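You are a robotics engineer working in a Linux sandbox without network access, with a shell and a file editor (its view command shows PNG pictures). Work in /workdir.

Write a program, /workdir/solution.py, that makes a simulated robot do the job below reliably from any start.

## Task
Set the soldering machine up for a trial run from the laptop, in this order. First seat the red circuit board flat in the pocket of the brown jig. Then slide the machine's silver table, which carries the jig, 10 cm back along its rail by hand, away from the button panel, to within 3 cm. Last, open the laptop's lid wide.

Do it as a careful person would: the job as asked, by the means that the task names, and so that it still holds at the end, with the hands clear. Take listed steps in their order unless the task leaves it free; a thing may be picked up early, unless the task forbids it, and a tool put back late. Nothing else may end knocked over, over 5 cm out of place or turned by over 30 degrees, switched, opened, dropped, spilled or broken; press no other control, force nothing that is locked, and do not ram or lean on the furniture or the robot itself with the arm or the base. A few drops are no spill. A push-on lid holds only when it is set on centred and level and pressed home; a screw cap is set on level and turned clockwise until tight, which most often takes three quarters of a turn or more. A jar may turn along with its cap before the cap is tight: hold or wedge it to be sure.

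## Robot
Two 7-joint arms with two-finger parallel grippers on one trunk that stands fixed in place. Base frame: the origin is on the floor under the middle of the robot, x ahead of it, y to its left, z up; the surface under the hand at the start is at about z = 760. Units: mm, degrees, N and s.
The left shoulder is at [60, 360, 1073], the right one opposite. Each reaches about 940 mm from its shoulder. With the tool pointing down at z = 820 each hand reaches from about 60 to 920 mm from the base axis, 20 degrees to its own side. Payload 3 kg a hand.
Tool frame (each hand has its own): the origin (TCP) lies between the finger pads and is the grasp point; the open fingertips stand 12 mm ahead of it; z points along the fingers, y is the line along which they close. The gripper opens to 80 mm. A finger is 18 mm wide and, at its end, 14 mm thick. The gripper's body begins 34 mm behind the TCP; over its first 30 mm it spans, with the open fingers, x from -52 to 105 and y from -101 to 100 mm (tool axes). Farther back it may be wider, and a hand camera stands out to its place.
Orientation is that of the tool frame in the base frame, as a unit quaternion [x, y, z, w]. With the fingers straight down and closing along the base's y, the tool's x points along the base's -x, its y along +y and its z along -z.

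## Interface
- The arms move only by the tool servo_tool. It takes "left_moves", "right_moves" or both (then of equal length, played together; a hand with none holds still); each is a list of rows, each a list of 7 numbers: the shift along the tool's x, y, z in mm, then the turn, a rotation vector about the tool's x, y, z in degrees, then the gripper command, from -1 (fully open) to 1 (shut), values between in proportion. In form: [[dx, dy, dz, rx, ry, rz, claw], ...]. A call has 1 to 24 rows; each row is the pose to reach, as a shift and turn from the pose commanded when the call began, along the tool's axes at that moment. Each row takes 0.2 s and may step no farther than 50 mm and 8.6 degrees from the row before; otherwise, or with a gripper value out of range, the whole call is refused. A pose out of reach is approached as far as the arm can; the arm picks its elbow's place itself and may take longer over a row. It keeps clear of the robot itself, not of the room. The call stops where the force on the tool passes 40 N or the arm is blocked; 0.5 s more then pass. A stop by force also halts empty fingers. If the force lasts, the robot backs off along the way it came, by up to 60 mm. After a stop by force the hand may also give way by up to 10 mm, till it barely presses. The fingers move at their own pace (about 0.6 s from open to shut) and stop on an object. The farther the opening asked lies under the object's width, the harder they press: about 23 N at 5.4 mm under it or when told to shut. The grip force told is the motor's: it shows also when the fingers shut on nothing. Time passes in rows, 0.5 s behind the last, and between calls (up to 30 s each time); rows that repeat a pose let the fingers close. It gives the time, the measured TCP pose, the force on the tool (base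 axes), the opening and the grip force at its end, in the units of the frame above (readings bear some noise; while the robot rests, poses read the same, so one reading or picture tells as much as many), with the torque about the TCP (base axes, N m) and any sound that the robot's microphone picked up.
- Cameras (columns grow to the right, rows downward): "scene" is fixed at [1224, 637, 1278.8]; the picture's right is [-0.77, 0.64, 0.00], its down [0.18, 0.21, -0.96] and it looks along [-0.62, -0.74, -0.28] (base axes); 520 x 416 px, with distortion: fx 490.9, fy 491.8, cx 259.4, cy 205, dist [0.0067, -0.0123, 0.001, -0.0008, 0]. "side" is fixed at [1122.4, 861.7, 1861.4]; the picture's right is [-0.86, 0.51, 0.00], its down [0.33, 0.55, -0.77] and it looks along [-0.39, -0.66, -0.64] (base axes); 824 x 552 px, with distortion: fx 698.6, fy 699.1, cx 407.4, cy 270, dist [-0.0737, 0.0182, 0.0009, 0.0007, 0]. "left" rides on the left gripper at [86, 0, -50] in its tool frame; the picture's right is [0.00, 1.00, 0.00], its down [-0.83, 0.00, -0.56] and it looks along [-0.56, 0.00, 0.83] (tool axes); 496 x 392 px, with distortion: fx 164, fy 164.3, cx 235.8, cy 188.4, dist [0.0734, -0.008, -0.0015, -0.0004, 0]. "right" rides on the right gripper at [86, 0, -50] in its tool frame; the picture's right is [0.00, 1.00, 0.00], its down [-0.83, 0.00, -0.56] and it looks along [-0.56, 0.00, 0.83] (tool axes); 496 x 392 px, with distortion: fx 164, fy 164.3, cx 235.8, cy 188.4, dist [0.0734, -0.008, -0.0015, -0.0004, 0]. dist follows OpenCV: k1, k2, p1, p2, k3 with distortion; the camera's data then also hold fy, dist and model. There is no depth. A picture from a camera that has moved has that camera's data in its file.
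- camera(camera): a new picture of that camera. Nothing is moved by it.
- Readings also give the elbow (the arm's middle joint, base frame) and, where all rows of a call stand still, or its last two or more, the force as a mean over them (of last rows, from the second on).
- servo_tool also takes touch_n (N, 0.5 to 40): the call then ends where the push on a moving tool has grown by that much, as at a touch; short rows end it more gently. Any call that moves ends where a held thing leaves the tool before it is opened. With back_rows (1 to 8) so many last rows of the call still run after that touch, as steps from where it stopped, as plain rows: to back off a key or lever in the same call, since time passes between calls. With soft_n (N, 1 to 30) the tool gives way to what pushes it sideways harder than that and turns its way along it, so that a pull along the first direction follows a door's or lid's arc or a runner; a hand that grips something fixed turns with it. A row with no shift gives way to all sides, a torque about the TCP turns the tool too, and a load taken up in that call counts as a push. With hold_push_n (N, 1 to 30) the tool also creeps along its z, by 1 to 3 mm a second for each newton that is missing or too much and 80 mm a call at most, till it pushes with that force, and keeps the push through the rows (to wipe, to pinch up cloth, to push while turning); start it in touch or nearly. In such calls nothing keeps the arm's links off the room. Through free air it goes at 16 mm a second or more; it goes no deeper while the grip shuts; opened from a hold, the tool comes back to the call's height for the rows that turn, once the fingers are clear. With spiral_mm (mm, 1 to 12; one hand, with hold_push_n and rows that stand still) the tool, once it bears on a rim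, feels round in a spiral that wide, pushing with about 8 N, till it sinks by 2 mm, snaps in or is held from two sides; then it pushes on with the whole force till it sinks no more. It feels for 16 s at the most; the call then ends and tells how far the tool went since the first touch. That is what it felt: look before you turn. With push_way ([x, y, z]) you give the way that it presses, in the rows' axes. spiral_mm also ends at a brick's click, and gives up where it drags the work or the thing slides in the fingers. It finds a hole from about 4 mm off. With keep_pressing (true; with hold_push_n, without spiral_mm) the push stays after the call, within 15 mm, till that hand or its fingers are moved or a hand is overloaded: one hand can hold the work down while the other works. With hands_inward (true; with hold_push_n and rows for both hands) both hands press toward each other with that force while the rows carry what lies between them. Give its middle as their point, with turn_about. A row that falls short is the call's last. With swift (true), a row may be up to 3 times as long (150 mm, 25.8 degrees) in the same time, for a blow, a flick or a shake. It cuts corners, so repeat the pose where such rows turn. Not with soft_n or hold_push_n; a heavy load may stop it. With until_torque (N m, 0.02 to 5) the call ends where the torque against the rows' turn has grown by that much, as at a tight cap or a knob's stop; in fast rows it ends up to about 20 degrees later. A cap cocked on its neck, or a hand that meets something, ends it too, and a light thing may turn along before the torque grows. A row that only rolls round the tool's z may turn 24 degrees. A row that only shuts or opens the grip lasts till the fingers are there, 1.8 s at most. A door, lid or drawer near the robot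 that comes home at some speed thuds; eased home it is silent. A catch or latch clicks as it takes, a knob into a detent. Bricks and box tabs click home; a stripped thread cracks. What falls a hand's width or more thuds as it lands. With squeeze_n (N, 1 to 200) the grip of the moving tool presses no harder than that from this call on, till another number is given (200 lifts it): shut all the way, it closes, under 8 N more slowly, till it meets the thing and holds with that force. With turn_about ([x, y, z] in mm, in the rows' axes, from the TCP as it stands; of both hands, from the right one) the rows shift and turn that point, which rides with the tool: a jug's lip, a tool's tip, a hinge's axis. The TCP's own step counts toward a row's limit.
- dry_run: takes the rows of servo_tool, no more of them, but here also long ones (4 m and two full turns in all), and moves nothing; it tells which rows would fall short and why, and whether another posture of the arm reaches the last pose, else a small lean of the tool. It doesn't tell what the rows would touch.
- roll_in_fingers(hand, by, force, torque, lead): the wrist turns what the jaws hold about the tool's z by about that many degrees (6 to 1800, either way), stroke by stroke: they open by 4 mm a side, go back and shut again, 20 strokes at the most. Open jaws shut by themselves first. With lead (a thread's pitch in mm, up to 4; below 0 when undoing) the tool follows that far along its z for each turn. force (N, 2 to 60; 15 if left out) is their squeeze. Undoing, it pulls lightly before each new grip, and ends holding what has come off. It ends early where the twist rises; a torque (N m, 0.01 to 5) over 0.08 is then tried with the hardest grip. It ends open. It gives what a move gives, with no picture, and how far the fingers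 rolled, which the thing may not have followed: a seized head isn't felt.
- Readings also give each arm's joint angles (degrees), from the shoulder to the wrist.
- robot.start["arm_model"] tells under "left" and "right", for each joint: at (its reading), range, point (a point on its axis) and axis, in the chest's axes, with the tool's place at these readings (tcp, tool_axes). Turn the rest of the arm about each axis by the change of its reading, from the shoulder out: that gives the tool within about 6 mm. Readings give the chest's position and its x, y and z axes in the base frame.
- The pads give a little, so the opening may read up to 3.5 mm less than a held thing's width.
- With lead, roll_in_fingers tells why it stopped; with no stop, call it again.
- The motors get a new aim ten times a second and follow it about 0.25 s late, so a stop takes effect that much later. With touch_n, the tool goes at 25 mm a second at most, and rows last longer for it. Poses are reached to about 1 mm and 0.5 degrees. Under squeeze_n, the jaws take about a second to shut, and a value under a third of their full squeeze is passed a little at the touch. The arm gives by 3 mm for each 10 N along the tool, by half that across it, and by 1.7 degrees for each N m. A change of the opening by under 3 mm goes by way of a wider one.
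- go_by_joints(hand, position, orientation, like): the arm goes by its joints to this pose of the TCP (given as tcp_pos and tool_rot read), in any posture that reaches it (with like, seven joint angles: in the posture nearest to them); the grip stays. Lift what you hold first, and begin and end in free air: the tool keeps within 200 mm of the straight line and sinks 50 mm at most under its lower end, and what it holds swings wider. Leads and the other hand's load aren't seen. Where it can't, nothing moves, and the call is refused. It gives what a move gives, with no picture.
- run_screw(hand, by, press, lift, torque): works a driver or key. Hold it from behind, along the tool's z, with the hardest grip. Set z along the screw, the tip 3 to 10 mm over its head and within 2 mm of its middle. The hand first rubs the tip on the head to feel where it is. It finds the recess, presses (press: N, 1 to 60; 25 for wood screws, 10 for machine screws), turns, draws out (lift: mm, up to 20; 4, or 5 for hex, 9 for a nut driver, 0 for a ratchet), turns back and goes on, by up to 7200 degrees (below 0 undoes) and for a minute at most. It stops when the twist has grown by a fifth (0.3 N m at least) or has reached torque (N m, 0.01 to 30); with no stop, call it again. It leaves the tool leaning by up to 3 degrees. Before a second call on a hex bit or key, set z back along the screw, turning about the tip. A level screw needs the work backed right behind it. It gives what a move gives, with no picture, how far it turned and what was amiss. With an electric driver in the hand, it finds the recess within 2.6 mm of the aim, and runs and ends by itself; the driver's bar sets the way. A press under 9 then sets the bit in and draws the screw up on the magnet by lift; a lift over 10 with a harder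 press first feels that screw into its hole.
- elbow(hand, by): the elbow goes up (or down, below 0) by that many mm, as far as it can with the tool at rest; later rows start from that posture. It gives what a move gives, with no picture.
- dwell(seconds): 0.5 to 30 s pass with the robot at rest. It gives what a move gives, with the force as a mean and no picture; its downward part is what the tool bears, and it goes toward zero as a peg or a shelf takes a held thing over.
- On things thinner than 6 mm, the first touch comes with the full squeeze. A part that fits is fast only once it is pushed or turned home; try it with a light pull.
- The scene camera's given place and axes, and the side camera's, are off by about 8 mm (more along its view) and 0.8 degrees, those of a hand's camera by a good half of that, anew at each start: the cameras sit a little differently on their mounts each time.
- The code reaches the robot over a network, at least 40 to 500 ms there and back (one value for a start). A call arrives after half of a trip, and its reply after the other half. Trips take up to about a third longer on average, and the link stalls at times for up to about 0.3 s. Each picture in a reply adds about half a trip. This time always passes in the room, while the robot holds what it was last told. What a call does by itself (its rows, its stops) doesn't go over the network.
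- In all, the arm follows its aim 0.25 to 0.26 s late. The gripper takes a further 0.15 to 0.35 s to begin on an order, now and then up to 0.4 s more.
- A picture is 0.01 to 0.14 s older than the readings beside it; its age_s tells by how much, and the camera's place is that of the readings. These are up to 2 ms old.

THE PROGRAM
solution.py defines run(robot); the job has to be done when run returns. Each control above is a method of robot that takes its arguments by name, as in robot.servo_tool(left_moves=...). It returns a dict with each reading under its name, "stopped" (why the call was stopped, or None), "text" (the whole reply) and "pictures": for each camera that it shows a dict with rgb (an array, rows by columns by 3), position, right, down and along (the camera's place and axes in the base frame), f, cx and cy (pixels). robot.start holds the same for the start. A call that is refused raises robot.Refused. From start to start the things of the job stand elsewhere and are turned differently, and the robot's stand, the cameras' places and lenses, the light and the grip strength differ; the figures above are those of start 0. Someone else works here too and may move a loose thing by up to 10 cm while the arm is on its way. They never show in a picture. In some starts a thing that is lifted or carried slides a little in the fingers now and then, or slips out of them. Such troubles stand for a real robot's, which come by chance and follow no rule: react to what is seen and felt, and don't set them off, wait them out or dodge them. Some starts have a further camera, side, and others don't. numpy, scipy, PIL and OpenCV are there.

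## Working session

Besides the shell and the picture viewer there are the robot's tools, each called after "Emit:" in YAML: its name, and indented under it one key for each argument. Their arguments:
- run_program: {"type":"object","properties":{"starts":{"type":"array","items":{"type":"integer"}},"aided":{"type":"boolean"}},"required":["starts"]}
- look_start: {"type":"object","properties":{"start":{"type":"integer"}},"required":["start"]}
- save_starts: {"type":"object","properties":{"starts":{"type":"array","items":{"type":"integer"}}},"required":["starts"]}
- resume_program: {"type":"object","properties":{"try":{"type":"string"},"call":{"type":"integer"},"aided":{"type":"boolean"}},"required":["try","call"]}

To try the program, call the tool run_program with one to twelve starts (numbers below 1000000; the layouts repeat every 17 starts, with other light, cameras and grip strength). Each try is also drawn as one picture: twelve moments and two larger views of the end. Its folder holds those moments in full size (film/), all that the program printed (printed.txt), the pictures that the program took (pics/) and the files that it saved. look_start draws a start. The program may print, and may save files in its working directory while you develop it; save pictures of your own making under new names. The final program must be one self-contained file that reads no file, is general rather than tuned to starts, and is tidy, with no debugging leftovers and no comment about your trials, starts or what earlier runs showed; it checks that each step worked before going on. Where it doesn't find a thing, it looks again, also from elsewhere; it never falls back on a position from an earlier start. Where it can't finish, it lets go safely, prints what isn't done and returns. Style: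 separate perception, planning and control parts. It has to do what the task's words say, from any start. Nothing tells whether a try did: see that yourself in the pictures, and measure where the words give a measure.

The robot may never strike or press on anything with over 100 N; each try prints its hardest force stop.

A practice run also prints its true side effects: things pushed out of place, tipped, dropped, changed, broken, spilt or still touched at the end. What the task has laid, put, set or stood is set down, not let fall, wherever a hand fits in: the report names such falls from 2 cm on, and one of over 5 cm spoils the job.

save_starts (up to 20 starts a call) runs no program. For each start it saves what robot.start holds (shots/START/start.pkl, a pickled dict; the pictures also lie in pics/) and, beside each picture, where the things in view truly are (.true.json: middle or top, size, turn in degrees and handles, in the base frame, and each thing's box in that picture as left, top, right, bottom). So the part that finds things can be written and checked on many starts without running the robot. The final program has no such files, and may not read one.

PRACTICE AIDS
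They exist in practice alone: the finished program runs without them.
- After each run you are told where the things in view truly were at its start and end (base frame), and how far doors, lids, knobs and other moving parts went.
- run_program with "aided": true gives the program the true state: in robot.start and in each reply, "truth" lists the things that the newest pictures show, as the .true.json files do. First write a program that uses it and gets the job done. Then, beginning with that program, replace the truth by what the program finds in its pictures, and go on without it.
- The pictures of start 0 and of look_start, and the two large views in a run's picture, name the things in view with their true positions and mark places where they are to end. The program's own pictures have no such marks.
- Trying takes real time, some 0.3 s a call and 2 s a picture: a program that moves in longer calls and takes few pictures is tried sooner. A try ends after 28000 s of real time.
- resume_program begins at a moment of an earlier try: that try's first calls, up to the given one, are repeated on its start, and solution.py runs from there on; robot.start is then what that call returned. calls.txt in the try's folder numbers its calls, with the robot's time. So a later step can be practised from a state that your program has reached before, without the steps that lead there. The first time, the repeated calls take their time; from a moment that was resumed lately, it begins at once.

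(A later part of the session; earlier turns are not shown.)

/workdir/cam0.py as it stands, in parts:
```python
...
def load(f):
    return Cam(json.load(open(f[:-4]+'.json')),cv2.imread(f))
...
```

Emit:
run_program:
  starts: [209,210,211,212,213,214,215,216,217,218]

```text
start 209: the program ran to its end; ended at 159 s after 87 calls; force stops 0; side effects: none; picture: runs/022_start209/film.png
truly, at the start (base frame, mm): circuit board middle [291.0, -223.0, 766.0], turned -162.0 degrees; jig pocket top [780.0, 170.0, 960.0], turned -90.0 degrees; sliding table middle [853.0, 150.0, 929.0], slid to -0.0 (shut 0.0, open 380.0); laptop lid middle [802.0, -365.0, 791.0], turned to -0.0 degrees (shut 0.0, open 135.0); rubber stamp middle [515.0, -400.0, 794.0], turned -85.0 degrees; red emergency stop middle [681.0, -102.0, 822.0], slid to 0.0 (shut 0.0, open 6.0)
truly, at the end (base frame, mm): circuit board middle [880.0, 170.0, 966.0], turned -90.0 degrees; jig pocket top [880.0, 171.0, 960.0], turned -90.0 degrees; sliding table middle [954.0, 150.0, 929.0], slid to 100.2 (shut 0.0, open 380.0); laptop lid middle [963.0, -424.0, 872.0], turned to 127.9 degrees (shut 0.0, open 135.0); circuit board middle [540.0, 353.0, 769.0], turned -90.0 degrees; tester lid middle [361.0, -560.0, 843.0], turned to -0.0 degrees (shut 0.0, open 105.0); pen middle [550.0, 270.0, 765.0], turned -8.0 degrees; circuit board middle [540.0, 445.0, 769.0], turned -92.0 degrees; rubber stamp middle [515.0, -400.0, 794.0], turned -85.0 degrees; black board tray middle [540.0, 445.0, 766.0], turned -90.0 degrees; ink pad middle [535.0, -505.0, 766.0], turned -88.0 degrees; blue in button middle [694.0, 137.0, 844.0], slid to -0.0 (shut 0.0, open 3.0); green cycle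 button middle [694.0, 112.0, 844.0], slid to -0.0 (shut 0.0, open 3.0); circuit board middle [540.0, 537.0, 769.0], turned -88.0 degrees; board tester middle [365.0, -600.0, 803.0], turned -90.0 degrees; white out button middle [694.0, 137.0, 812.0], slid to -0.0 (shut 0.0, open 3.0)
truly, parts that move: sliding table slides from 0 (shut) to 380 (open) mm: -0 at the start, -0 to 100.2 on the way, 100.2 at the end; laptop lid turns from 0 (shut) to 135 (open) degrees: -0 at the start, -0 to 127.9 on the way, 127.9 at the end; red emergency stop slides from 0 (shut) to 6 (open) mm: 0 at the start, 0 to 0 on the way, 0 at the end; tester lid turns from 0 (shut) to 105 (open) degrees: -0 at the start, -0 to -0 on the way, -0 at the end; soldering station switch turns from -12 (shut) to 12 (open) degrees: -12 at the start, -12 to -12 on the way, -12 at the end; blue in button slides from 0 (shut) to 3 (open) mm: -0 at the start, -0 to -0 on the way, -0 at the end; green cycle button slides from 0 (shut) to 3 (open) mm: -0 at the start, -0 to -0 on the way, -0 at the end; white out button slides from 0 (shut) to 3 (open) mm: -0 at the start, -0 to -0 on the way, -0 at the end
Done: the board is seated, the table is slid back and the laptop is open.

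start 210: the program ran to its end; ended at 154 s after 86 calls; force stops 0; side effects: none; picture: runs/022_start210/film.png
truly, at the start (base frame, mm): circuit board middle [446.0, -65.0, 766.0], turned -102.0 degrees; jig pocket top [780.0, 220.0, 960.0], turned -90.0 degrees; sliding table middle [854.0, 200.0, 929.0], slid to -0.0 (shut 0.0, open 380.0); laptop lid middle [802.0, -315.0, 791.0], turned to -0.0 degrees (shut 0.0, open 135.0); board jig middle [780.0, 220.0, 956.0], turned -90.0 degrees; blue in button middle [695.0, 187.0, 844.0], slid to -0.0 (shut 0.0, open 3.0); green cycle button middle [695.0, 162.0, 844.0], slid to -0.0 (shut 0.0, open 3.0); white out button middle [695.0, 187.0, 812.0], slid to -0.0 (shut 0.0, open 3.0); yellow reset button middle [695.0, 161.0, 812.0], slid to -0.0 (shut 0.0, open 3.0); soldering station switch middle [689.0, 563.0, 964.0], turned to -12.0 degrees (shut -12.0, open 12.0); circuit board middle [535.0, 243.0, 769.0], turned -91.0 degrees; blue board tray middle [535.0, 151.0, 766.0], turned -90.0 degrees; pen middle [550.0, 320.0, 765.0], turned -8.0 degrees; table power switch middle [695.0, -23.0, 816.0], turned to 12.0 degrees (shut -12.0, open 12.0)
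truly, at the end (base frame, mm): circuit board middle [880.0, 221.0, 966.0], turned -90.0 degrees; jig pocket top [879.0, 221.0, 960.0], turned -90.0 degrees; sliding table middle [953.0, 200.0, 929.0], slid to 99.2 (shut 0.0, open 380.0); laptop lid middle [963.0, -374.0, 873.0], turned to 127.5 degrees (shut 0.0, open 135.0); tester lid middle [360.0, -510.0, 843.0], turned to -0.0 degrees (shut 0.0, open 105.0); pen middle [550.0, 320.0, 765.0], turned -8.0 degrees; circuit board middle [535.0, 243.0, 769.0], turned -91.0 degrees; blue in button middle [695.0, 187.0, 844.0], slid to -0.0 (shut 0.0, open 3.0); green cycle button middle [695.0, 162.0, 844.0], slid to -0.0 (shut 0.0, open 3.0); ink pad middle [535.0, -455.0, 766.0], turned -88.0 degrees; rubber stamp middle [515.0, -350.0, 794.0], turned -85.0 degrees; white out button middle [695.0, 187.0, 812.0], slid to -0.0 (shut 0.0, open 3.0); circuit board middle [540.0, 519.0, 769.0], turned -90.0 degrees; blue board tray middle [535.0, 151.0, 766.0], turned -90.0 degrees; board tester middle [365.0, -550.0, 803.0], turned -90.0 degrees; yellow reset button middle [695.0, 161.0, 812.0], slid to -0.0 (shut 0.0, open 3.0)
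truly, parts that move: sliding table slides from 0 (shut) to 380 (open) mm: -0 at the start, -0 to 99.2 on the way, 99.2 at the end; laptop lid turns from 0 (shut) to 135 (open) degrees: -0 at the start, -0 to 127.5 on the way, 127.5 at the end; blue in button slides from 0 (shut) to 3 (open) mm: -0 at the start, -0 to -0 on the way, -0 at the end; green cycle button slides from 0 (shut) to 3 (open) mm: -0 at the start, -0 to -0 on the way, -0 at the end; white out button slides from 0 (shut) to 3 (open) mm: -0 at the start, -0 to -0 on the way, -0 at the end; yellow reset button slides from 0 (shut) to 3 (open) mm: -0 at the start, -0 to -0 on the way, -0 at the end; soldering station switch turns from -12 (shut) to 12 (open) degrees: -12 at the start, -12 to -12 on the way, -12 at the end; table power switch turns from -12 (shut) to 12 (open) degrees: 12 at the start, 12 to 12 on the way, 12 at the end
Done: the board is seated, the table is slid back and the laptop is open.

start 211: the program ran to its end; ended at 183 s after 116 calls; force stops 0; side effects: none; picture: runs/022_start211/film.png
truly, at the start (base frame, mm): circuit board middle [273.0, 86.0, 766.0], turned -102.0 degrees; jig pocket top [780.0, 170.0, 960.0], turned -90.0 degrees; sliding table middle [853.0, 150.0, 929.0], slid to -0.0 (shut 0.0, open 380.0); laptop lid middle [802.0, -365.0, 791.0], turned to -0.0 degrees (shut 0.0, open 135.0); board jig middle [780.0, 170.0, 956.0], turned -90.0 degrees; blue in button middle [694.0, 137.0, 844.0], slid to -0.0 (shut 0.0, open 3.0); green cycle button middle [694.0, 112.0, 844.0], slid to -0.0 (shut 0.0, open 3.0); white out button middle [694.0, 137.0, 812.0], slid to -0.0 (shut 0.0, open 3.0); yellow reset button middle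 [694.0, 111.0, 812.0], slid to -0.0 (shut 0.0, open 3.0); rubber stamp middle [515.0, -400.0, 794.0], turned -85.0 degrees; job card middle [530.0, -260.0, 761.0], turned -93.0 degrees; table power switch middle [695.0, -73.0, 816.0], turned to 12.0 degrees (shut -12.0, open 12.0); red emergency stop middle [681.0, -102.0, 822.0], slid to 0.0 (shut 0.0, open 6.0); tester lid middle [361.0, -560.0, 843.0], turned to -0.0 degrees (shut 0.0, open 105.0)
truly, at the end (base frame, mm): circuit board middle [879.0, 168.0, 966.0], turned -90.0 degrees; jig pocket top [879.0, 169.0, 960.0], turned -90.0 degrees; sliding table middle [953.0, 150.0, 929.0], slid to 99.9 (shut 0.0, open 380.0); laptop lid middle [963.0, -424.0, 873.0], turned to 127.7 degrees (shut 0.0, open 135.0); tester lid middle [361.0, -560.0, 843.0], turned to -0.0 degrees (shut 0.0, open 105.0); circuit board middle [429.0, 418.0, 769.0], turned -90.0 degrees; pen middle [550.0, 270.0, 765.0], turned -8.0 degrees; rubber stamp middle [515.0, -400.0, 794.0], turned -85.0 degrees; ink pad middle [535.0, -505.0, 766.0], turned -88.0 degrees; blue in button middle [694.0, 137.0, 844.0], slid to -0.0 (shut 0.0, open 3.0); circuit board middle [429.0, 510.0, 769.0], turned -92.0 degrees; circuit board middle [424.0, 142.0, 769.0], turned -91.0 degrees; black board tray middle [429.0, 510.0, 766.0], turned -90.0 degrees; green cycle button middle [694.0, 112.0, 844.0], slid to -0.0 (shut 0.0, open 3.0); board tester middle [365.0, -600.0, 803.0], turned -90.0 degrees; white out button middle [694.0, 137.0, 812.0], slid to -0.0 (shut 0.0, open 3.0)
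truly, parts that move: sliding table slides from 0 (shut) to 380 (open) mm: -0 at the start, -0 to 99.9 on the way, 99.9 at the end; laptop lid turns from 0 (shut) to 135 (open) degrees: -0 at the start, -0 to 127.7 on the way, 127.7 at the end; blue in button slides from 0 (shut) to 3 (open) mm: -0 at the start, -0 to -0 on the way, -0 at the end; green cycle button slides from 0 (shut) to 3 (open) mm: -0 at the start, -0 to -0 on the way, -0 at the end; white out button slides from 0 (shut) to 3 (open) mm: -0 at the start, -0 to -0 on the way, -0 at the end; yellow reset button slides from 0 (shut) to 3 (open) mm: -0 at the start, -0 to -0 on the way, -0 at the end; table power switch turns from -12 (shut) to 12 (open) degrees: 12 at the start, 12 to 12 on the way, 12 at the end; red emergency stop slides from 0 (shut) to 6 (open) mm: 0 at the start, 0 to 0 on the way, 0 at the end
Done: the board is seated, the table is slid back and the laptop is open.

start 212: the program ran to its end; ended at 155 s after 92 calls; force stops 0; side effects: none; picture: runs/022_start212/film.png
truly, at the start (base frame, mm): circuit board middle [263.0, 71.0, 766.0], turned 147.0 degrees; jig pocket top [780.0, 220.0, 960.0], turned -90.0 degrees; sliding table middle [854.0, 200.0, 929.0], slid to -0.0 (shut 0.0, open 380.0); laptop lid middle [802.0, -315.0, 791.0], turned to -0.0 degrees (shut 0.0, open 135.0); board jig middle [780.0, 220.0, 956.0], turned -90.0 degrees; blue in button middle [695.0, 187.0, 844.0], slid to -0.0 (shut 0.0, open 3.0); green cycle button middle [695.0, 162.0, 844.0], slid to -0.0 (shut 0.0, open 3.0); white out button middle [695.0, 187.0, 812.0], slid to -0.0 (shut 0.0, open 3.0); yellow reset button middle [695.0, 161.0, 812.0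], slid to -0.0 (shut 0.0, open 3.0); soldering station switch middle [689.0, 563.0, 964.0], turned to -12.0 degrees (shut -12.0, open 12.0); soldering iron middle [874.0, 429.0, 905.0], turned -90.0 degrees
truly, at the end (base frame, mm): circuit board middle [877.0, 258.0, 973.0], turned -80.0 degrees; jig pocket top [877.0, 257.0, 960.0], turned -79.0 degrees; sliding table middle [954.0, 200.0, 929.0], slid to 100.4 (shut 0.0, open 380.0); laptop lid middle [802.0, -315.0, 791.0], turned to -0.0 degrees (shut 0.0, open 135.0); board jig middle [877.0, 257.0, 956.0], turned -79.0 degrees; soldering iron middle [874.0, 429.0, 905.0], turned -90.0 degrees; splash guard middle [1093.0, 364.0, 1013.0], turned to -0.0 degrees (shut 0.0, open 105.0); blue in button middle [695.0, 187.0, 844.0], slid to -0.0 (shut 0.0, open 3.0); green cycle button middle [695.0, 162.0, 844.0], slid to -0.0 (shut 0.0, open 3.0); left brass roller brush middle [1084.0, 397.0, 993.0], turned to 0.0 degrees (shut 0.0, open 360.0); dross tray middle [1084.0, 378.0, 962.0], turned -90.0 degrees; white out button middle [695.0, 187.0, 812.0], slid to -0.0 (shut 0.0, open 3.0); yellow reset button middle [695.0, 161.0, 812.0], slid to -0.0 (shut 0.0, open 3.0); tip cleaner switch middle [1112.0, 445.0, 1014.0], turned to -12.0 degrees (shut -12.0, open 12.0); soldering station middle [817.0, 612.0, 929.0], turned -90.0 degrees; station cord middle [952.0, 569.0, 845.0]
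truly, parts that move: sliding table slides from 0 (shut) to 380 (open) mm: -0 at the start, -0 to 100.4 on the way, 100.4 at the end; laptop lid turns from 0 (shut) to 135 (open) degrees: -0 at the start, -0 to -0 on the way, -0 at the end; blue in button slides from 0 (shut) to 3 (open) mm: -0 at the start, -0 to -0 on the way, -0 at the end; green cycle button slides from 0 (shut) to 3 (open) mm: -0 at the start, -0 to -0 on the way, -0 at the end; white out button slides from 0 (shut) to 3 (open) mm: -0 at the start, -0 to -0 on the way, -0 at the end; yellow reset button slides from 0 (shut) to 3 (open) mm: -0 at the start, -0 to -0 on the way, -0 at the end; soldering station switch turns from -12 (shut) to 12 (open) degrees: -12 at the start, -12 to -12 on the way, -12 at the end; tester lid turns from 0 (shut) to 105 (open) degrees: -0 at the start, -0 to -0 on the way, -0 at the end
Not done: slide the table back, open the laptop, draw the hands clear (the jig was not found again after the push).

start 213: the program ran to its end; ended at 281 s after 161 calls; force stops 0; side effects: none; picture: runs/022_start213/film.png
truly, at the start (base frame, mm): circuit board middle [299.0, 75.0, 766.0], turned -73.0 degrees; jig pocket top [780.0, 320.0, 960.0], turned -90.0 degrees; sliding table middle [854.0, 300.0, 929.0], slid to -0.0 (shut 0.0, open 380.0); laptop lid middle [802.0, -215.0, 791.0], turned to -0.0 degrees (shut 0.0, open 135.0); board jig middle [780.0, 320.0, 956.0], turned -90.0 degrees; green cycle button middle [695.0, 262.0, 844.0], slid to -0.0 (shut 0.0, open 3.0); blue in button middle [695.0, 287.0, 844.0], slid to -0.0 (shut 0.0, open 3.0); yellow reset button middle [695.0, 261.0, 812.0], slid to -0.0 (shut 0.0, open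 3.0); white out button middle [695.0, 287.0, 812.0], slid to -0.0 (shut 0.0, open 3.0); circuit board middle [429.0, 292.0, 769.0], turned -91.0 degrees; blue board tray middle [429.0, 200.0, 766.0], turned -90.0 degrees; red emergency stop middle [681.0, 48.0, 822.0], slid to 0.0 (shut 0.0, open 6.0); table power switch middle [695.0, 77.0, 816.0], turned to 12.0 degrees (shut -12.0, open 12.0)
truly, at the end (base frame, mm): circuit board middle [881.0, 320.0, 966.0], turned -90.0 degrees; jig pocket top [881.0, 320.0, 960.0], turned -90.0 degrees; sliding table middle [954.0, 300.0, 929.0], slid to 100.5 (shut 0.0, open 380.0); laptop lid middle [963.0, -274.0, 872.0], turned to 127.8 degrees (shut 0.0, open 135.0); circuit board middle [429.0, 293.0, 769.0], turned -91.0 degrees; tester lid middle [360.0, -410.0, 843.0], turned to -0.0 degrees (shut 0.0, open 105.0); pen middle [550.0, 420.0, 765.0], turned -8.0 degrees; blue board tray middle [429.0, 201.0, 766.0], turned -90.0 degrees; test button middle [343.0, -506.0, 813.0], slid to -0.0 (shut 0.0, open 3.0); charger lead middle [583.0, -557.0, 767.0]; board tester plug middle [723.0, -655.0, 830.0], turned -90.0 degrees; board tester middle [365.0, -450.0, 803.0], turned -90.0 degrees; board tester cord middle [591.0, -596.0, 767.0]; ink pad middle [535.0, -355.0, 766.0], turned -88.0 degrees; board jig middle [881.0, 320.0, 956.0], turned -90.0 degrees
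truly, parts that move: sliding table slides from 0 (shut) to 380 (open) mm: -0 at the start, -0 to 100.5 on the way, 100.5 at the end; laptop lid turns from 0 (shut) to 135 (open) degrees: -0 at the start, -0 to 127.8 on the way, 127.8 at the end; green cycle button slides from 0 (shut) to 3 (open) mm: -0 at the start, -0 to -0 on the way, -0 at the end; blue in button slides from 0 (shut) to 3 (open) mm: -0 at the start, -0 to -0 on the way, -0 at the end; yellow reset button slides from 0 (shut) to 3 (open) mm: -0 at the start, -0 to -0 on the way, -0 at the end; white out button slides from 0 (shut) to 3 (open) mm: -0 at the start, -0 to -0 on the way, -0 at the end; red emergency stop slides from 0 (shut) to 6 (open) mm: 0 at the start, 0 to 0 on the way, 0 at the end; table power switch turns from -12 (shut) to 12 (open) degrees: 12 at the start, 12 to 12 on the way, 12 at the end
Done: the board is seated, the table is slid back and the laptop is open.

start 214: the program ran to its end; ended at 136 s after 84 calls; force stops 0; side effects: none; picture: runs/022_start214/film.png
truly, at the start (base frame, mm): circuit board middle [388.0, 97.0, 766.0], turned -169.0 degrees; jig pocket top [780.0, 220.0, 960.0], turned -90.0 degrees; sliding table middle [854.0, 200.0, 929.0], slid to -0.0 (shut 0.0, open 380.0); laptop lid middle [802.0, -315.0, 791.0], turned to -0.0 degrees (shut 0.0, open 135.0); board jig middle [780.0, 220.0, 956.0], turned -90.0 degrees
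truly, at the end (base frame, mm): circuit board middle [880.0, 220.0, 966.0], turned -90.0 degrees; jig pocket top [880.0, 220.0, 960.0], turned -90.0 degrees; sliding table middle [954.0, 200.0, 929.0], slid to 100.1 (shut 0.0, open 380.0); laptop lid middle [963.0, -374.0, 873.0], turned to 127.7 degrees (shut 0.0, open 135.0); tester lid middle [360.0, -510.0, 843.0], turned to -0.0 degrees (shut 0.0, open 105.0); pen middle [550.0, 320.0, 765.0], turned -8.0 degrees; circuit board middle [540.0, 403.0, 769.0], turned -90.0 degrees; blue in button middle [695.0, 187.0, 844.0], slid to -0.0 (shut 0.0, open 3.0); green cycle button middle [695.0, 162.0, 844.0], slid to -0.0 (shut 0.0, open 3.0); circuit board middle [540.0, 495.0, 769.0], turned -92.0 degrees; ink pad middle [535.0, -455.0, 766.0], turned -88.0 degrees; rubber stamp middle [515.0, -350.0, 794.0], turned -85.0 degrees; black board tray middle [540.0, 495.0, 766.0], turned -90.0 degrees; white out button middle [695.0, 187.0, 812.0], slid to -0.0 (shut 0.0, open 3.0); circuit board middle [535.0, 127.0, 769.0], turned -91.0 degrees; yellow reset button middle [695.0, 161.0, 812.0], slid to -0.0 (shut 0.0, open 3.0)
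truly, parts that move: sliding table slides from 0 (shut) to 380 (open) mm: -0 at the start, -0 to 100.1 on the way, 100.1 at the end; laptop lid turns from 0 (shut) to 135 (open) degrees: -0 at the start, -0 to 127.7 on the way, 127.7 at the end; tester lid turns from 0 (shut) to 105 (open) degrees: -0 at the start, -0 to -0 on the way, -0 at the end; test button slides from 0 (shut) to 3 (open) mm: -0 at the start, -0 to -0 on the way, -0 at the end; blue in button slides from 0 (shut) to 3 (open) mm: -0 at the start, -0 to -0 on the way, -0 at the end; soldering station switch turns from -12 (shut) to 12 (open) degrees: -12 at the start, -12 to -12 on the way, -12 at the end; green cycle button slides from 0 (shut) to 3 (open) mm: -0 at the start, -0 to -0 on the way, -0 at the end; table power switch turns from -12 (shut) to 12 (open) degrees: 12 at the start, 12 to 12 on the way, 12 at the end
Done: the board is seated, the table is slid back and the laptop is open.

start 215: the program ran to its end; ended at 976 s after 704 calls; force stops 1, the hardest at 40 N; side effects: none; picture: runs/022_start215/film.png
truly, at the start (base frame, mm): circuit board middle [302.0, 134.0, 766.0], turned 130.0 degrees; jig pocket top [780.0, 220.0, 960.0], turned -90.0 degrees; sliding table middle [854.0, 200.0, 929.0], slid to -0.0 (shut 0.0, open 380.0); laptop lid middle [802.0, -315.0, 791.0], turned to -0.0 degrees (shut 0.0, open 135.0); board jig middle [780.0, 220.0, 956.0], turned -90.0 degrees; soldering station switch middle [689.0, 563.0, 964.0], turned to -12.0 degrees (shut -12.0, open 12.0); blue in button middle [695.0, 187.0, 844.0], slid to -0.0 (shut 0.0, open 3.0); green cycle button middle [695.0, 162.0, 844.0], slid to -0.0 (shut 0.0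, open 3.0)
truly, at the end (base frame, mm): circuit board middle [826.0, 227.0, 970.0], turned 80.0 degrees; jig pocket top [827.0, 230.0, 960.0], turned -100.0 degrees; sliding table middle [854.0, 200.0, 929.0], slid to 0.4 (shut 0.0, open 380.0); laptop lid middle [802.0, -315.0, 791.0], turned to -0.0 degrees (shut 0.0, open 135.0); board jig middle [827.0, 230.0, 956.0], turned -100.0 degrees; soldering iron middle [874.0, 429.0, 905.0], turned -90.0 degrees; blue in button middle [695.0, 187.0, 844.0], slid to -0.0 (shut 0.0, open 3.0); green cycle button middle [695.0, 162.0, 844.0], slid to -0.0 (shut 0.0, open 3.0); white out button middle [695.0, 187.0, 812.0], slid to -0.0 (shut 0.0, open 3.0); yellow reset button middle [695.0, 161.0, 812.0], slid to -0.0 (shut 0.0, open 3.0); right brass roller brush middle [1084.0, 373.0, 993.0], turned to 0.0 degrees (shut 0.0, open 360.0); splash guard middle [1093.0, 364.0, 1013.0], turned to -0.0 degrees (shut 0.0, open 105.0); dross tray middle [1084.0, 378.0, 962.0], turned -90.0 degrees; red emergency stop middle [681.0, -52.0, 822.0], slid to 0.0 (shut 0.0, open 6.0); soldering station middle [817.0, 612.0, 929.0], turned -90.0 degrees; pen middle [550.0, 320.0, 765.0], turned -8.0 degrees
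truly, parts that move: sliding table slides from 0 (shut) to 380 (open) mm: -0 at the start, -0 to 0.4 on the way, 0.4 at the end; laptop lid turns from 0 (shut) to 135 (open) degrees: -0 at the start, -0 to -0 on the way, -0 at the end; soldering station switch turns from -12 (shut) to 12 (open) degrees: -12 at the start, -12 to -12 on the way, -12 at the end; blue in button slides from 0 (shut) to 3 (open) mm: -0 at the start, -0 to -0 on the way, -0 at the end; green cycle button slides from 0 (shut) to 3 (open) mm: -0 at the start, -0 to -0 on the way, -0 at the end; tester lid turns from 0 (shut) to 105 (open) degrees: -0 at the start, -0 to -0 on the way, -0 at the end; test button slides from 0 (shut) to 3 (open) mm: -0 at the start, -0 to -0 on the way, -0 at the end; white out button slides from 0 (shut) to 3 (open) mm: -0 at the start, -0 to -0 on the way, -0 at the end
Not done: seat the board, slide the table back, open the laptop, draw the hands clear (the board would not go into the pocket).

start 216: the program ran to its end; ended at 143 s after 90 calls; force stops 0; side effects: none; picture: runs/022_start216/film.png
truly, at the start (base frame, mm): circuit board middle [240.0, 169.0, 766.0], turned -94.0 degrees; jig pocket top [780.0, 320.0, 960.0], turned -90.0 degrees; sliding table middle [853.0, 300.0, 929.0], slid to -0.0 (shut 0.0, open 380.0); laptop lid middle [802.0, -215.0, 791.0], turned to -0.0 degrees (shut 0.0, open 135.0); board jig middle [780.0, 320.0, 956.0], turned -90.0 degrees; green cycle button middle [694.0, 262.0, 844.0], slid to -0.0 (shut 0.0, open 3.0); blue in button middle [694.0, 287.0, 844.0], slid to -0.0 (shut 0.0, open 3.0); yellow reset button middle [694.0, 261.0, 812.0], slid to -0.0 (shut 0.0, open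 3.0); white out button middle [694.0, 287.0, 812.0], slid to -0.0 (shut 0.0, open 3.0); table power switch middle [695.0, 77.0, 816.0], turned to 12.0 degrees (shut -12.0, open 12.0); red emergency stop middle [681.0, 48.0, 822.0], slid to 0.0 (shut 0.0, open 6.0)
truly, at the end (base frame, mm): circuit board middle [881.0, 319.0, 966.0], turned -90.0 degrees; jig pocket top [880.0, 320.0, 960.0], turned -90.0 degrees; sliding table middle [954.0, 300.0, 929.0], slid to 100.4 (shut 0.0, open 380.0); laptop lid middle [963.0, -274.0, 872.0], turned to 127.9 degrees (shut 0.0, open 135.0); tester lid middle [361.0, -410.0, 843.0], turned to -0.0 degrees (shut 0.0, open 105.0); circuit board middle [386.0, 292.0, 769.0], turned -91.0 degrees; pen middle [550.0, 420.0, 765.0], turned -8.0 degrees; test button middle [343.0, -506.0, 813.0], slid to -0.0 (shut 0.0, open 3.0); blue board tray middle [386.0, 200.0, 766.0], turned -90.0 degrees; charger lead middle [583.0, -557.0, 767.0]; board tester plug middle [723.0, -655.0, 830.0], turned -90.0 degrees; board tester middle [365.0, -450.0, 803.0], turned -90.0 degrees; board tester cord middle [591.0, -596.0, 767.0]; ink pad middle [535.0, -355.0, 766.0], turned -88.0 degrees; board jig middle [880.0, 320.0, 956.0], turned -90.0 degrees
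truly, parts that move: sliding table slides from 0 (shut) to 380 (open) mm: -0 at the start, -0 to 100.4 on the way, 100.4 at the end; laptop lid turns from 0 (shut) to 135 (open) degrees: -0 at the start, -0 to 127.9 on the way, 127.9 at the end; green cycle button slides from 0 (shut) to 3 (open) mm: -0 at the start, -0 to -0 on the way, -0 at the end; blue in button slides from 0 (shut) to 3 (open) mm: -0 at the start, -0 to -0 on the way, -0 at the end; yellow reset button slides from 0 (shut) to 3 (open) mm: -0 at the start, -0 to -0 on the way, -0 at the end; white out button slides from 0 (shut) to 3 (open) mm: -0 at the start, -0 to -0 on the way, -0 at the end; table power switch turns from -12 (shut) to 12 (open) degrees: 12 at the start, 12 to 12 on the way, 12 at the end; red emergency stop slides from 0 (shut) to 6 (open) mm: 0 at the start, 0 to 0 on the way, 0 at the end
Done: the board is seated, the table is slid back and the laptop is open.

start 217: the program ran to its end; ended at 174 s after 89 calls; force stops 0; side effects: none; picture: runs/022_start217/film.png
truly, at the start (base frame, mm): circuit board middle [445.0, -62.0, 766.0], turned 10.0 degrees; jig pocket top [780.0, 320.0, 960.0], turned -90.0 degrees; sliding table middle [853.0, 300.0, 929.0], slid to -0.0 (shut 0.0, open 380.0); laptop lid middle [802.0, -215.0, 791.0], turned to -0.0 degrees (shut 0.0, open 135.0); rubber stamp middle [515.0, -250.0, 794.0], turned -85.0 degrees; board jig middle [780.0, 320.0, 956.0], turned -90.0 degrees; job card middle [530.0, -110.0, 761.0], turned -93.0 degrees
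truly, at the end (base frame, mm): circuit board middle [881.0, 321.0, 966.0], turned 90.0 degrees; jig pocket top [880.0, 322.0, 960.0], turned -90.0 degrees; sliding table middle [954.0, 300.0, 929.0], slid to 100.6 (shut 0.0, open 380.0); laptop lid middle [963.0, -274.0, 873.0], turned to 127.7 degrees (shut 0.0, open 135.0); tester lid middle [361.0, -410.0, 843.0], turned to -0.0 degrees (shut 0.0, open 105.0); circuit board middle [535.0, 236.0, 769.0], turned -91.0 degrees; pen middle [550.0, 420.0, 765.0], turned -8.0 degrees; test button middle [343.0, -506.0, 813.0], slid to -0.0 (shut 0.0, open 3.0); charger lead middle [583.0, -557.0, 767.0]; circuit board middle [540.0, 512.0, 769.0], turned -90.0 degrees; board tester plug middle [723.0, -655.0, 830.0], turned -90.0 degrees; board tester middle [365.0, -450.0, 803.0], turned -90.0 degrees; board tester cord middle [591.0, -596.0, 767.0]; ink pad middle [535.0, -355.0, 766.0], turned -88.0 degrees; blue board tray middle [535.0, 144.0, 766.0], turned -90.0 degrees; board jig middle [880.0, 322.0, 956.0], turned -90.0 degrees
truly, parts that move: sliding table slides from 0 (shut) to 380 (open) mm: -0 at the start, -0 to 100.6 on the way, 100.6 at the end; laptop lid turns from 0 (shut) to 135 (open) degrees: -0 at the start, -0 to 127.7 on the way, 127.7 at the end; tester lid turns from 0 (shut) to 105 (open) degrees: -0 at the start, -0 to -0 on the way, -0 at the end; test button slides from 0 (shut) to 3 (open) mm: -0 at the start, -0 to -0 on the way, -0 at the end; green cycle button slides from 0 (shut) to 3 (open) mm: -0 at the start, -0 to -0 on the way, -0 at the end; blue in button slides from 0 (shut) to 3 (open) mm: -0 at the start, -0 to -0 on the way, -0 at the end; yellow reset button slides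 from 0 (shut) to 3 (open) mm: -0 at the start, -0 to -0 on the way, -0 at the end; white out button slides from 0 (shut) to 3 (open) mm: -0 at the start, -0 to -0 on the way, -0 at the end
Done: the board is seated, the table is slid back and the laptop is open.

start 218: the program ran to its end; ended at 148 s after 93 calls; force stops 0; side effects: none; picture: runs/022_start218/film.png
truly, at the start (base frame, mm): circuit board middle [333.0, -163.0, 766.0], turned -78.0 degrees; jig pocket top [780.0, 170.0, 960.0], turned -90.0 degrees; sliding table middle [853.0, 150.0, 929.0], slid to -0.0 (shut 0.0, open 380.0); laptop lid middle [802.0, -365.0, 791.0], turned to -0.0 degrees (shut 0.0, open 135.0); board jig middle [780.0, 170.0, 956.0], turned -90.0 degrees
truly, at the end (base frame, mm): circuit board middle [881.0, 170.0, 966.0], turned -90.0 degrees; jig pocket top [881.0, 170.0, 960.0], turned -90.0 degrees; sliding table middle [954.0, 150.0, 929.0], slid to 100.6 (shut 0.0, open 380.0); laptop lid middle [964.0, -424.0, 872.0], turned to 128.4 degrees (shut 0.0, open 135.0); circuit board middle [540.0, 375.0, 769.0], turned -90.0 degrees; tester lid middle [361.0, -560.0, 843.0], turned to -0.0 degrees (shut 0.0, open 105.0); pen middle [550.0, 270.0, 765.0], turned -8.0 degrees; rubber stamp middle [515.0, -400.0, 794.0], turned -85.0 degrees; circuit board middle [540.0, 467.0, 769.0], turned -92.0 degrees; ink pad middle [535.0, -505.0, 766.0], turned -88.0 degrees; black board tray middle [540.0, 467.0, 766.0], turned -90.0 degrees; blue in button middle [694.0, 137.0, 844.0], slid to -0.0 (shut 0.0, open 3.0); green cycle button middle [694.0, 112.0, 844.0], slid to -0.0 (shut 0.0, open 3.0); board tester middle [365.0, -600.0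, 803.0], turned -90.0 degrees; white out button middle [694.0, 137.0, 812.0], slid to -0.0 (shut 0.0, open 3.0); circuit board middle [540.0, 559.0, 769.0], turned -88.0 degrees
truly, parts that move: sliding table slides from 0 (shut) to 380 (open) mm: -0 at the start, -0 to 100.6 on the way, 100.6 at the end; laptop lid turns from 0 (shut) to 135 (open) degrees: -0 at the start, -0 to 128.4 on the way, 128.4 at the end; tester lid turns from 0 (shut) to 105 (open) degrees: -0 at the start, -0 to -0 on the way, -0 at the end; test button slides from 0 (shut) to 3 (open) mm: -0 at the start, -0 to -0 on the way, -0 at the end; soldering station switch turns from -12 (shut) to 12 (open) degrees: -12 at the start, -12 to -12 on the way, -12 at the end; blue in button slides from 0 (shut) to 3 (open) mm: -0 at the start, -0 to -0 on the way, -0 at the end; green cycle button slides from 0 (shut) to 3 (open) mm: -0 at the start, -0 to -0 on the way, -0 at the end; white out button slides from 0 (shut) to 3 (open) mm: -0 at the start, -0 to -0 on the way, -0 at the end
Done: the board is seated, the table is slid back and the laptop is open.
```

```bash
cd /workdir && cat > sheet.py <<'EOF'
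import sys,glob,cv2,numpy as np,json
run,a,b=sys.argv[1],int(sys.argv[2]),int(sys.argv[3]); cols=int(sys.argv[4]) if len(sys.argv)>4 else 6
fs=[f for f in sorted(glob.glob(f'runs/{run}/pics/*left.png')) if a<=int(f.split('/')[-1][:3])<=b]
print([(f.split('/')[-1][:3],[round(x) for x in json.load(open(f[:-3]+'json'))['position']]) for f in fs])
ims=[]
for f in fs:
    im=cv2.imread(f)[40:340,90:390]; im=cv2.resize(im,(250,250),interpolation=cv2.INTER_AREA); cv2.putText(im,f.split('/')[-1][:3],(4,16),0,0.55,(0,255,255),1); ims.append(im)
while len(ims)%cols: ims.append(ims[0]*0)
cv2.imwrite('v/a.png',np.vstack([np.hstack(ims[i:i+cols]) for i in range(0,len(ims),cols)]))
EOF
python sheet.py 022_start212 14 200 8
```

```text
[('015', [707, 215, 1057]), ('019', [214, 1, 1143]), ('023', [310, 143, 947]), ('025', [312, 145, 858]), ('030', [312, 144, 828]), ('034', [311, 144, 857]), ('044', [705, 221, 1072]), ('047', [670, 220, 1110]), ('051', [528, 307, 949]), ('053', [525, 307, 862]), ('059', [514, 375, 834]), ('063', [513, 375, 864]), ('066', [654, 236, 1046]), ('068', [652, 235, 1028]), ('071', [653, 236, 1028]), ('073', [655, 236, 1021]), ('080', [704, 243, 1072]), ('090', [701, 244, 1072]), ('103', [768, 256, 1074]), ('108', [746, 253, 1132])]
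```

View /workdir/v/a.png

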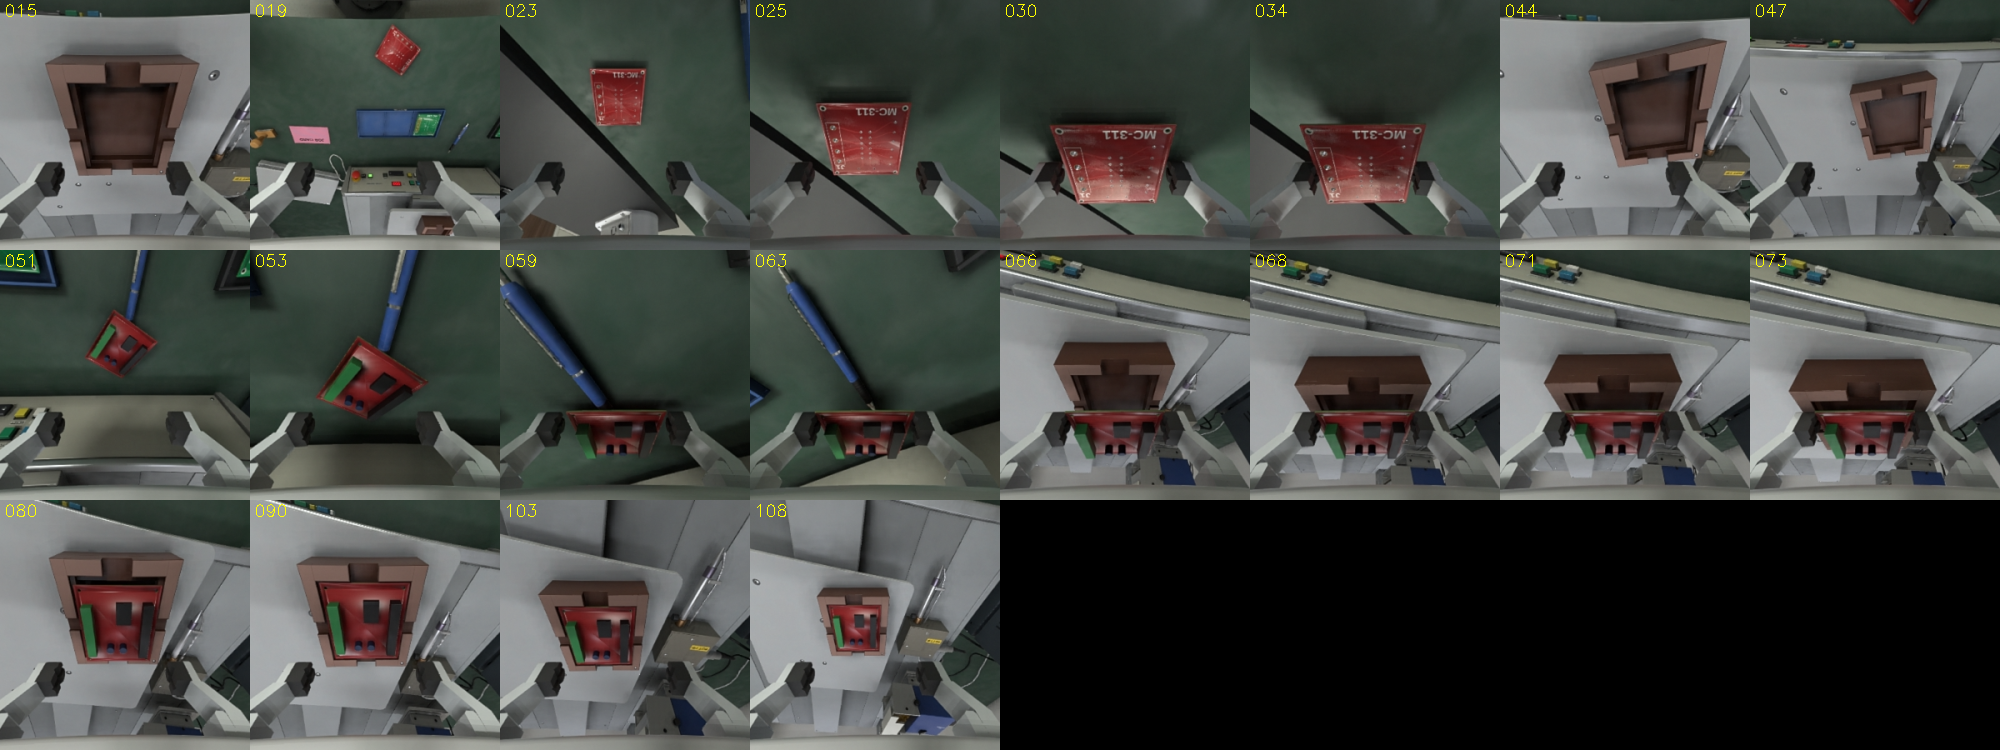

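```bash
cd /workdir && python sheet.py 022_start215 14 175 8
```

```text
[('015', [701, 226, 1071]), ('019', [217, 2, 1138]), ('023', [237, 77, 950]), ('025', [236, 78, 858]), ('030', [237, 79, 826]), ('034', [238, 79, 857]), ('040', [705, 221, 1073]), ('051', [705, 221, 1072]), ('062', [705, 221, 1071]), ('073', [704, 223, 1071]), ('077', [694, 219, 1111]), ('079', [698, 221, 1154]), ('082', [695, 217, 1067]), ('087', [695, 232, 1042]), ('091', [700, 232, 1042]), ('096', [706, 223, 1072]), ('107', [712, 225, 1072]), ('118', [712, 226, 1072]), ('128', [712, 226, 1072]), ('131', [701, 229, 1111]), ('134', [700, 223, 1153]), ('136', [702, 223, 1067]), ('140', [701, 237, 1042]), ('145', [704, 236, 1042]), ('149', [712, 227, 1072]), ('159', [715, 228, 1072]), ('170', [717, 230, 1072])]
```

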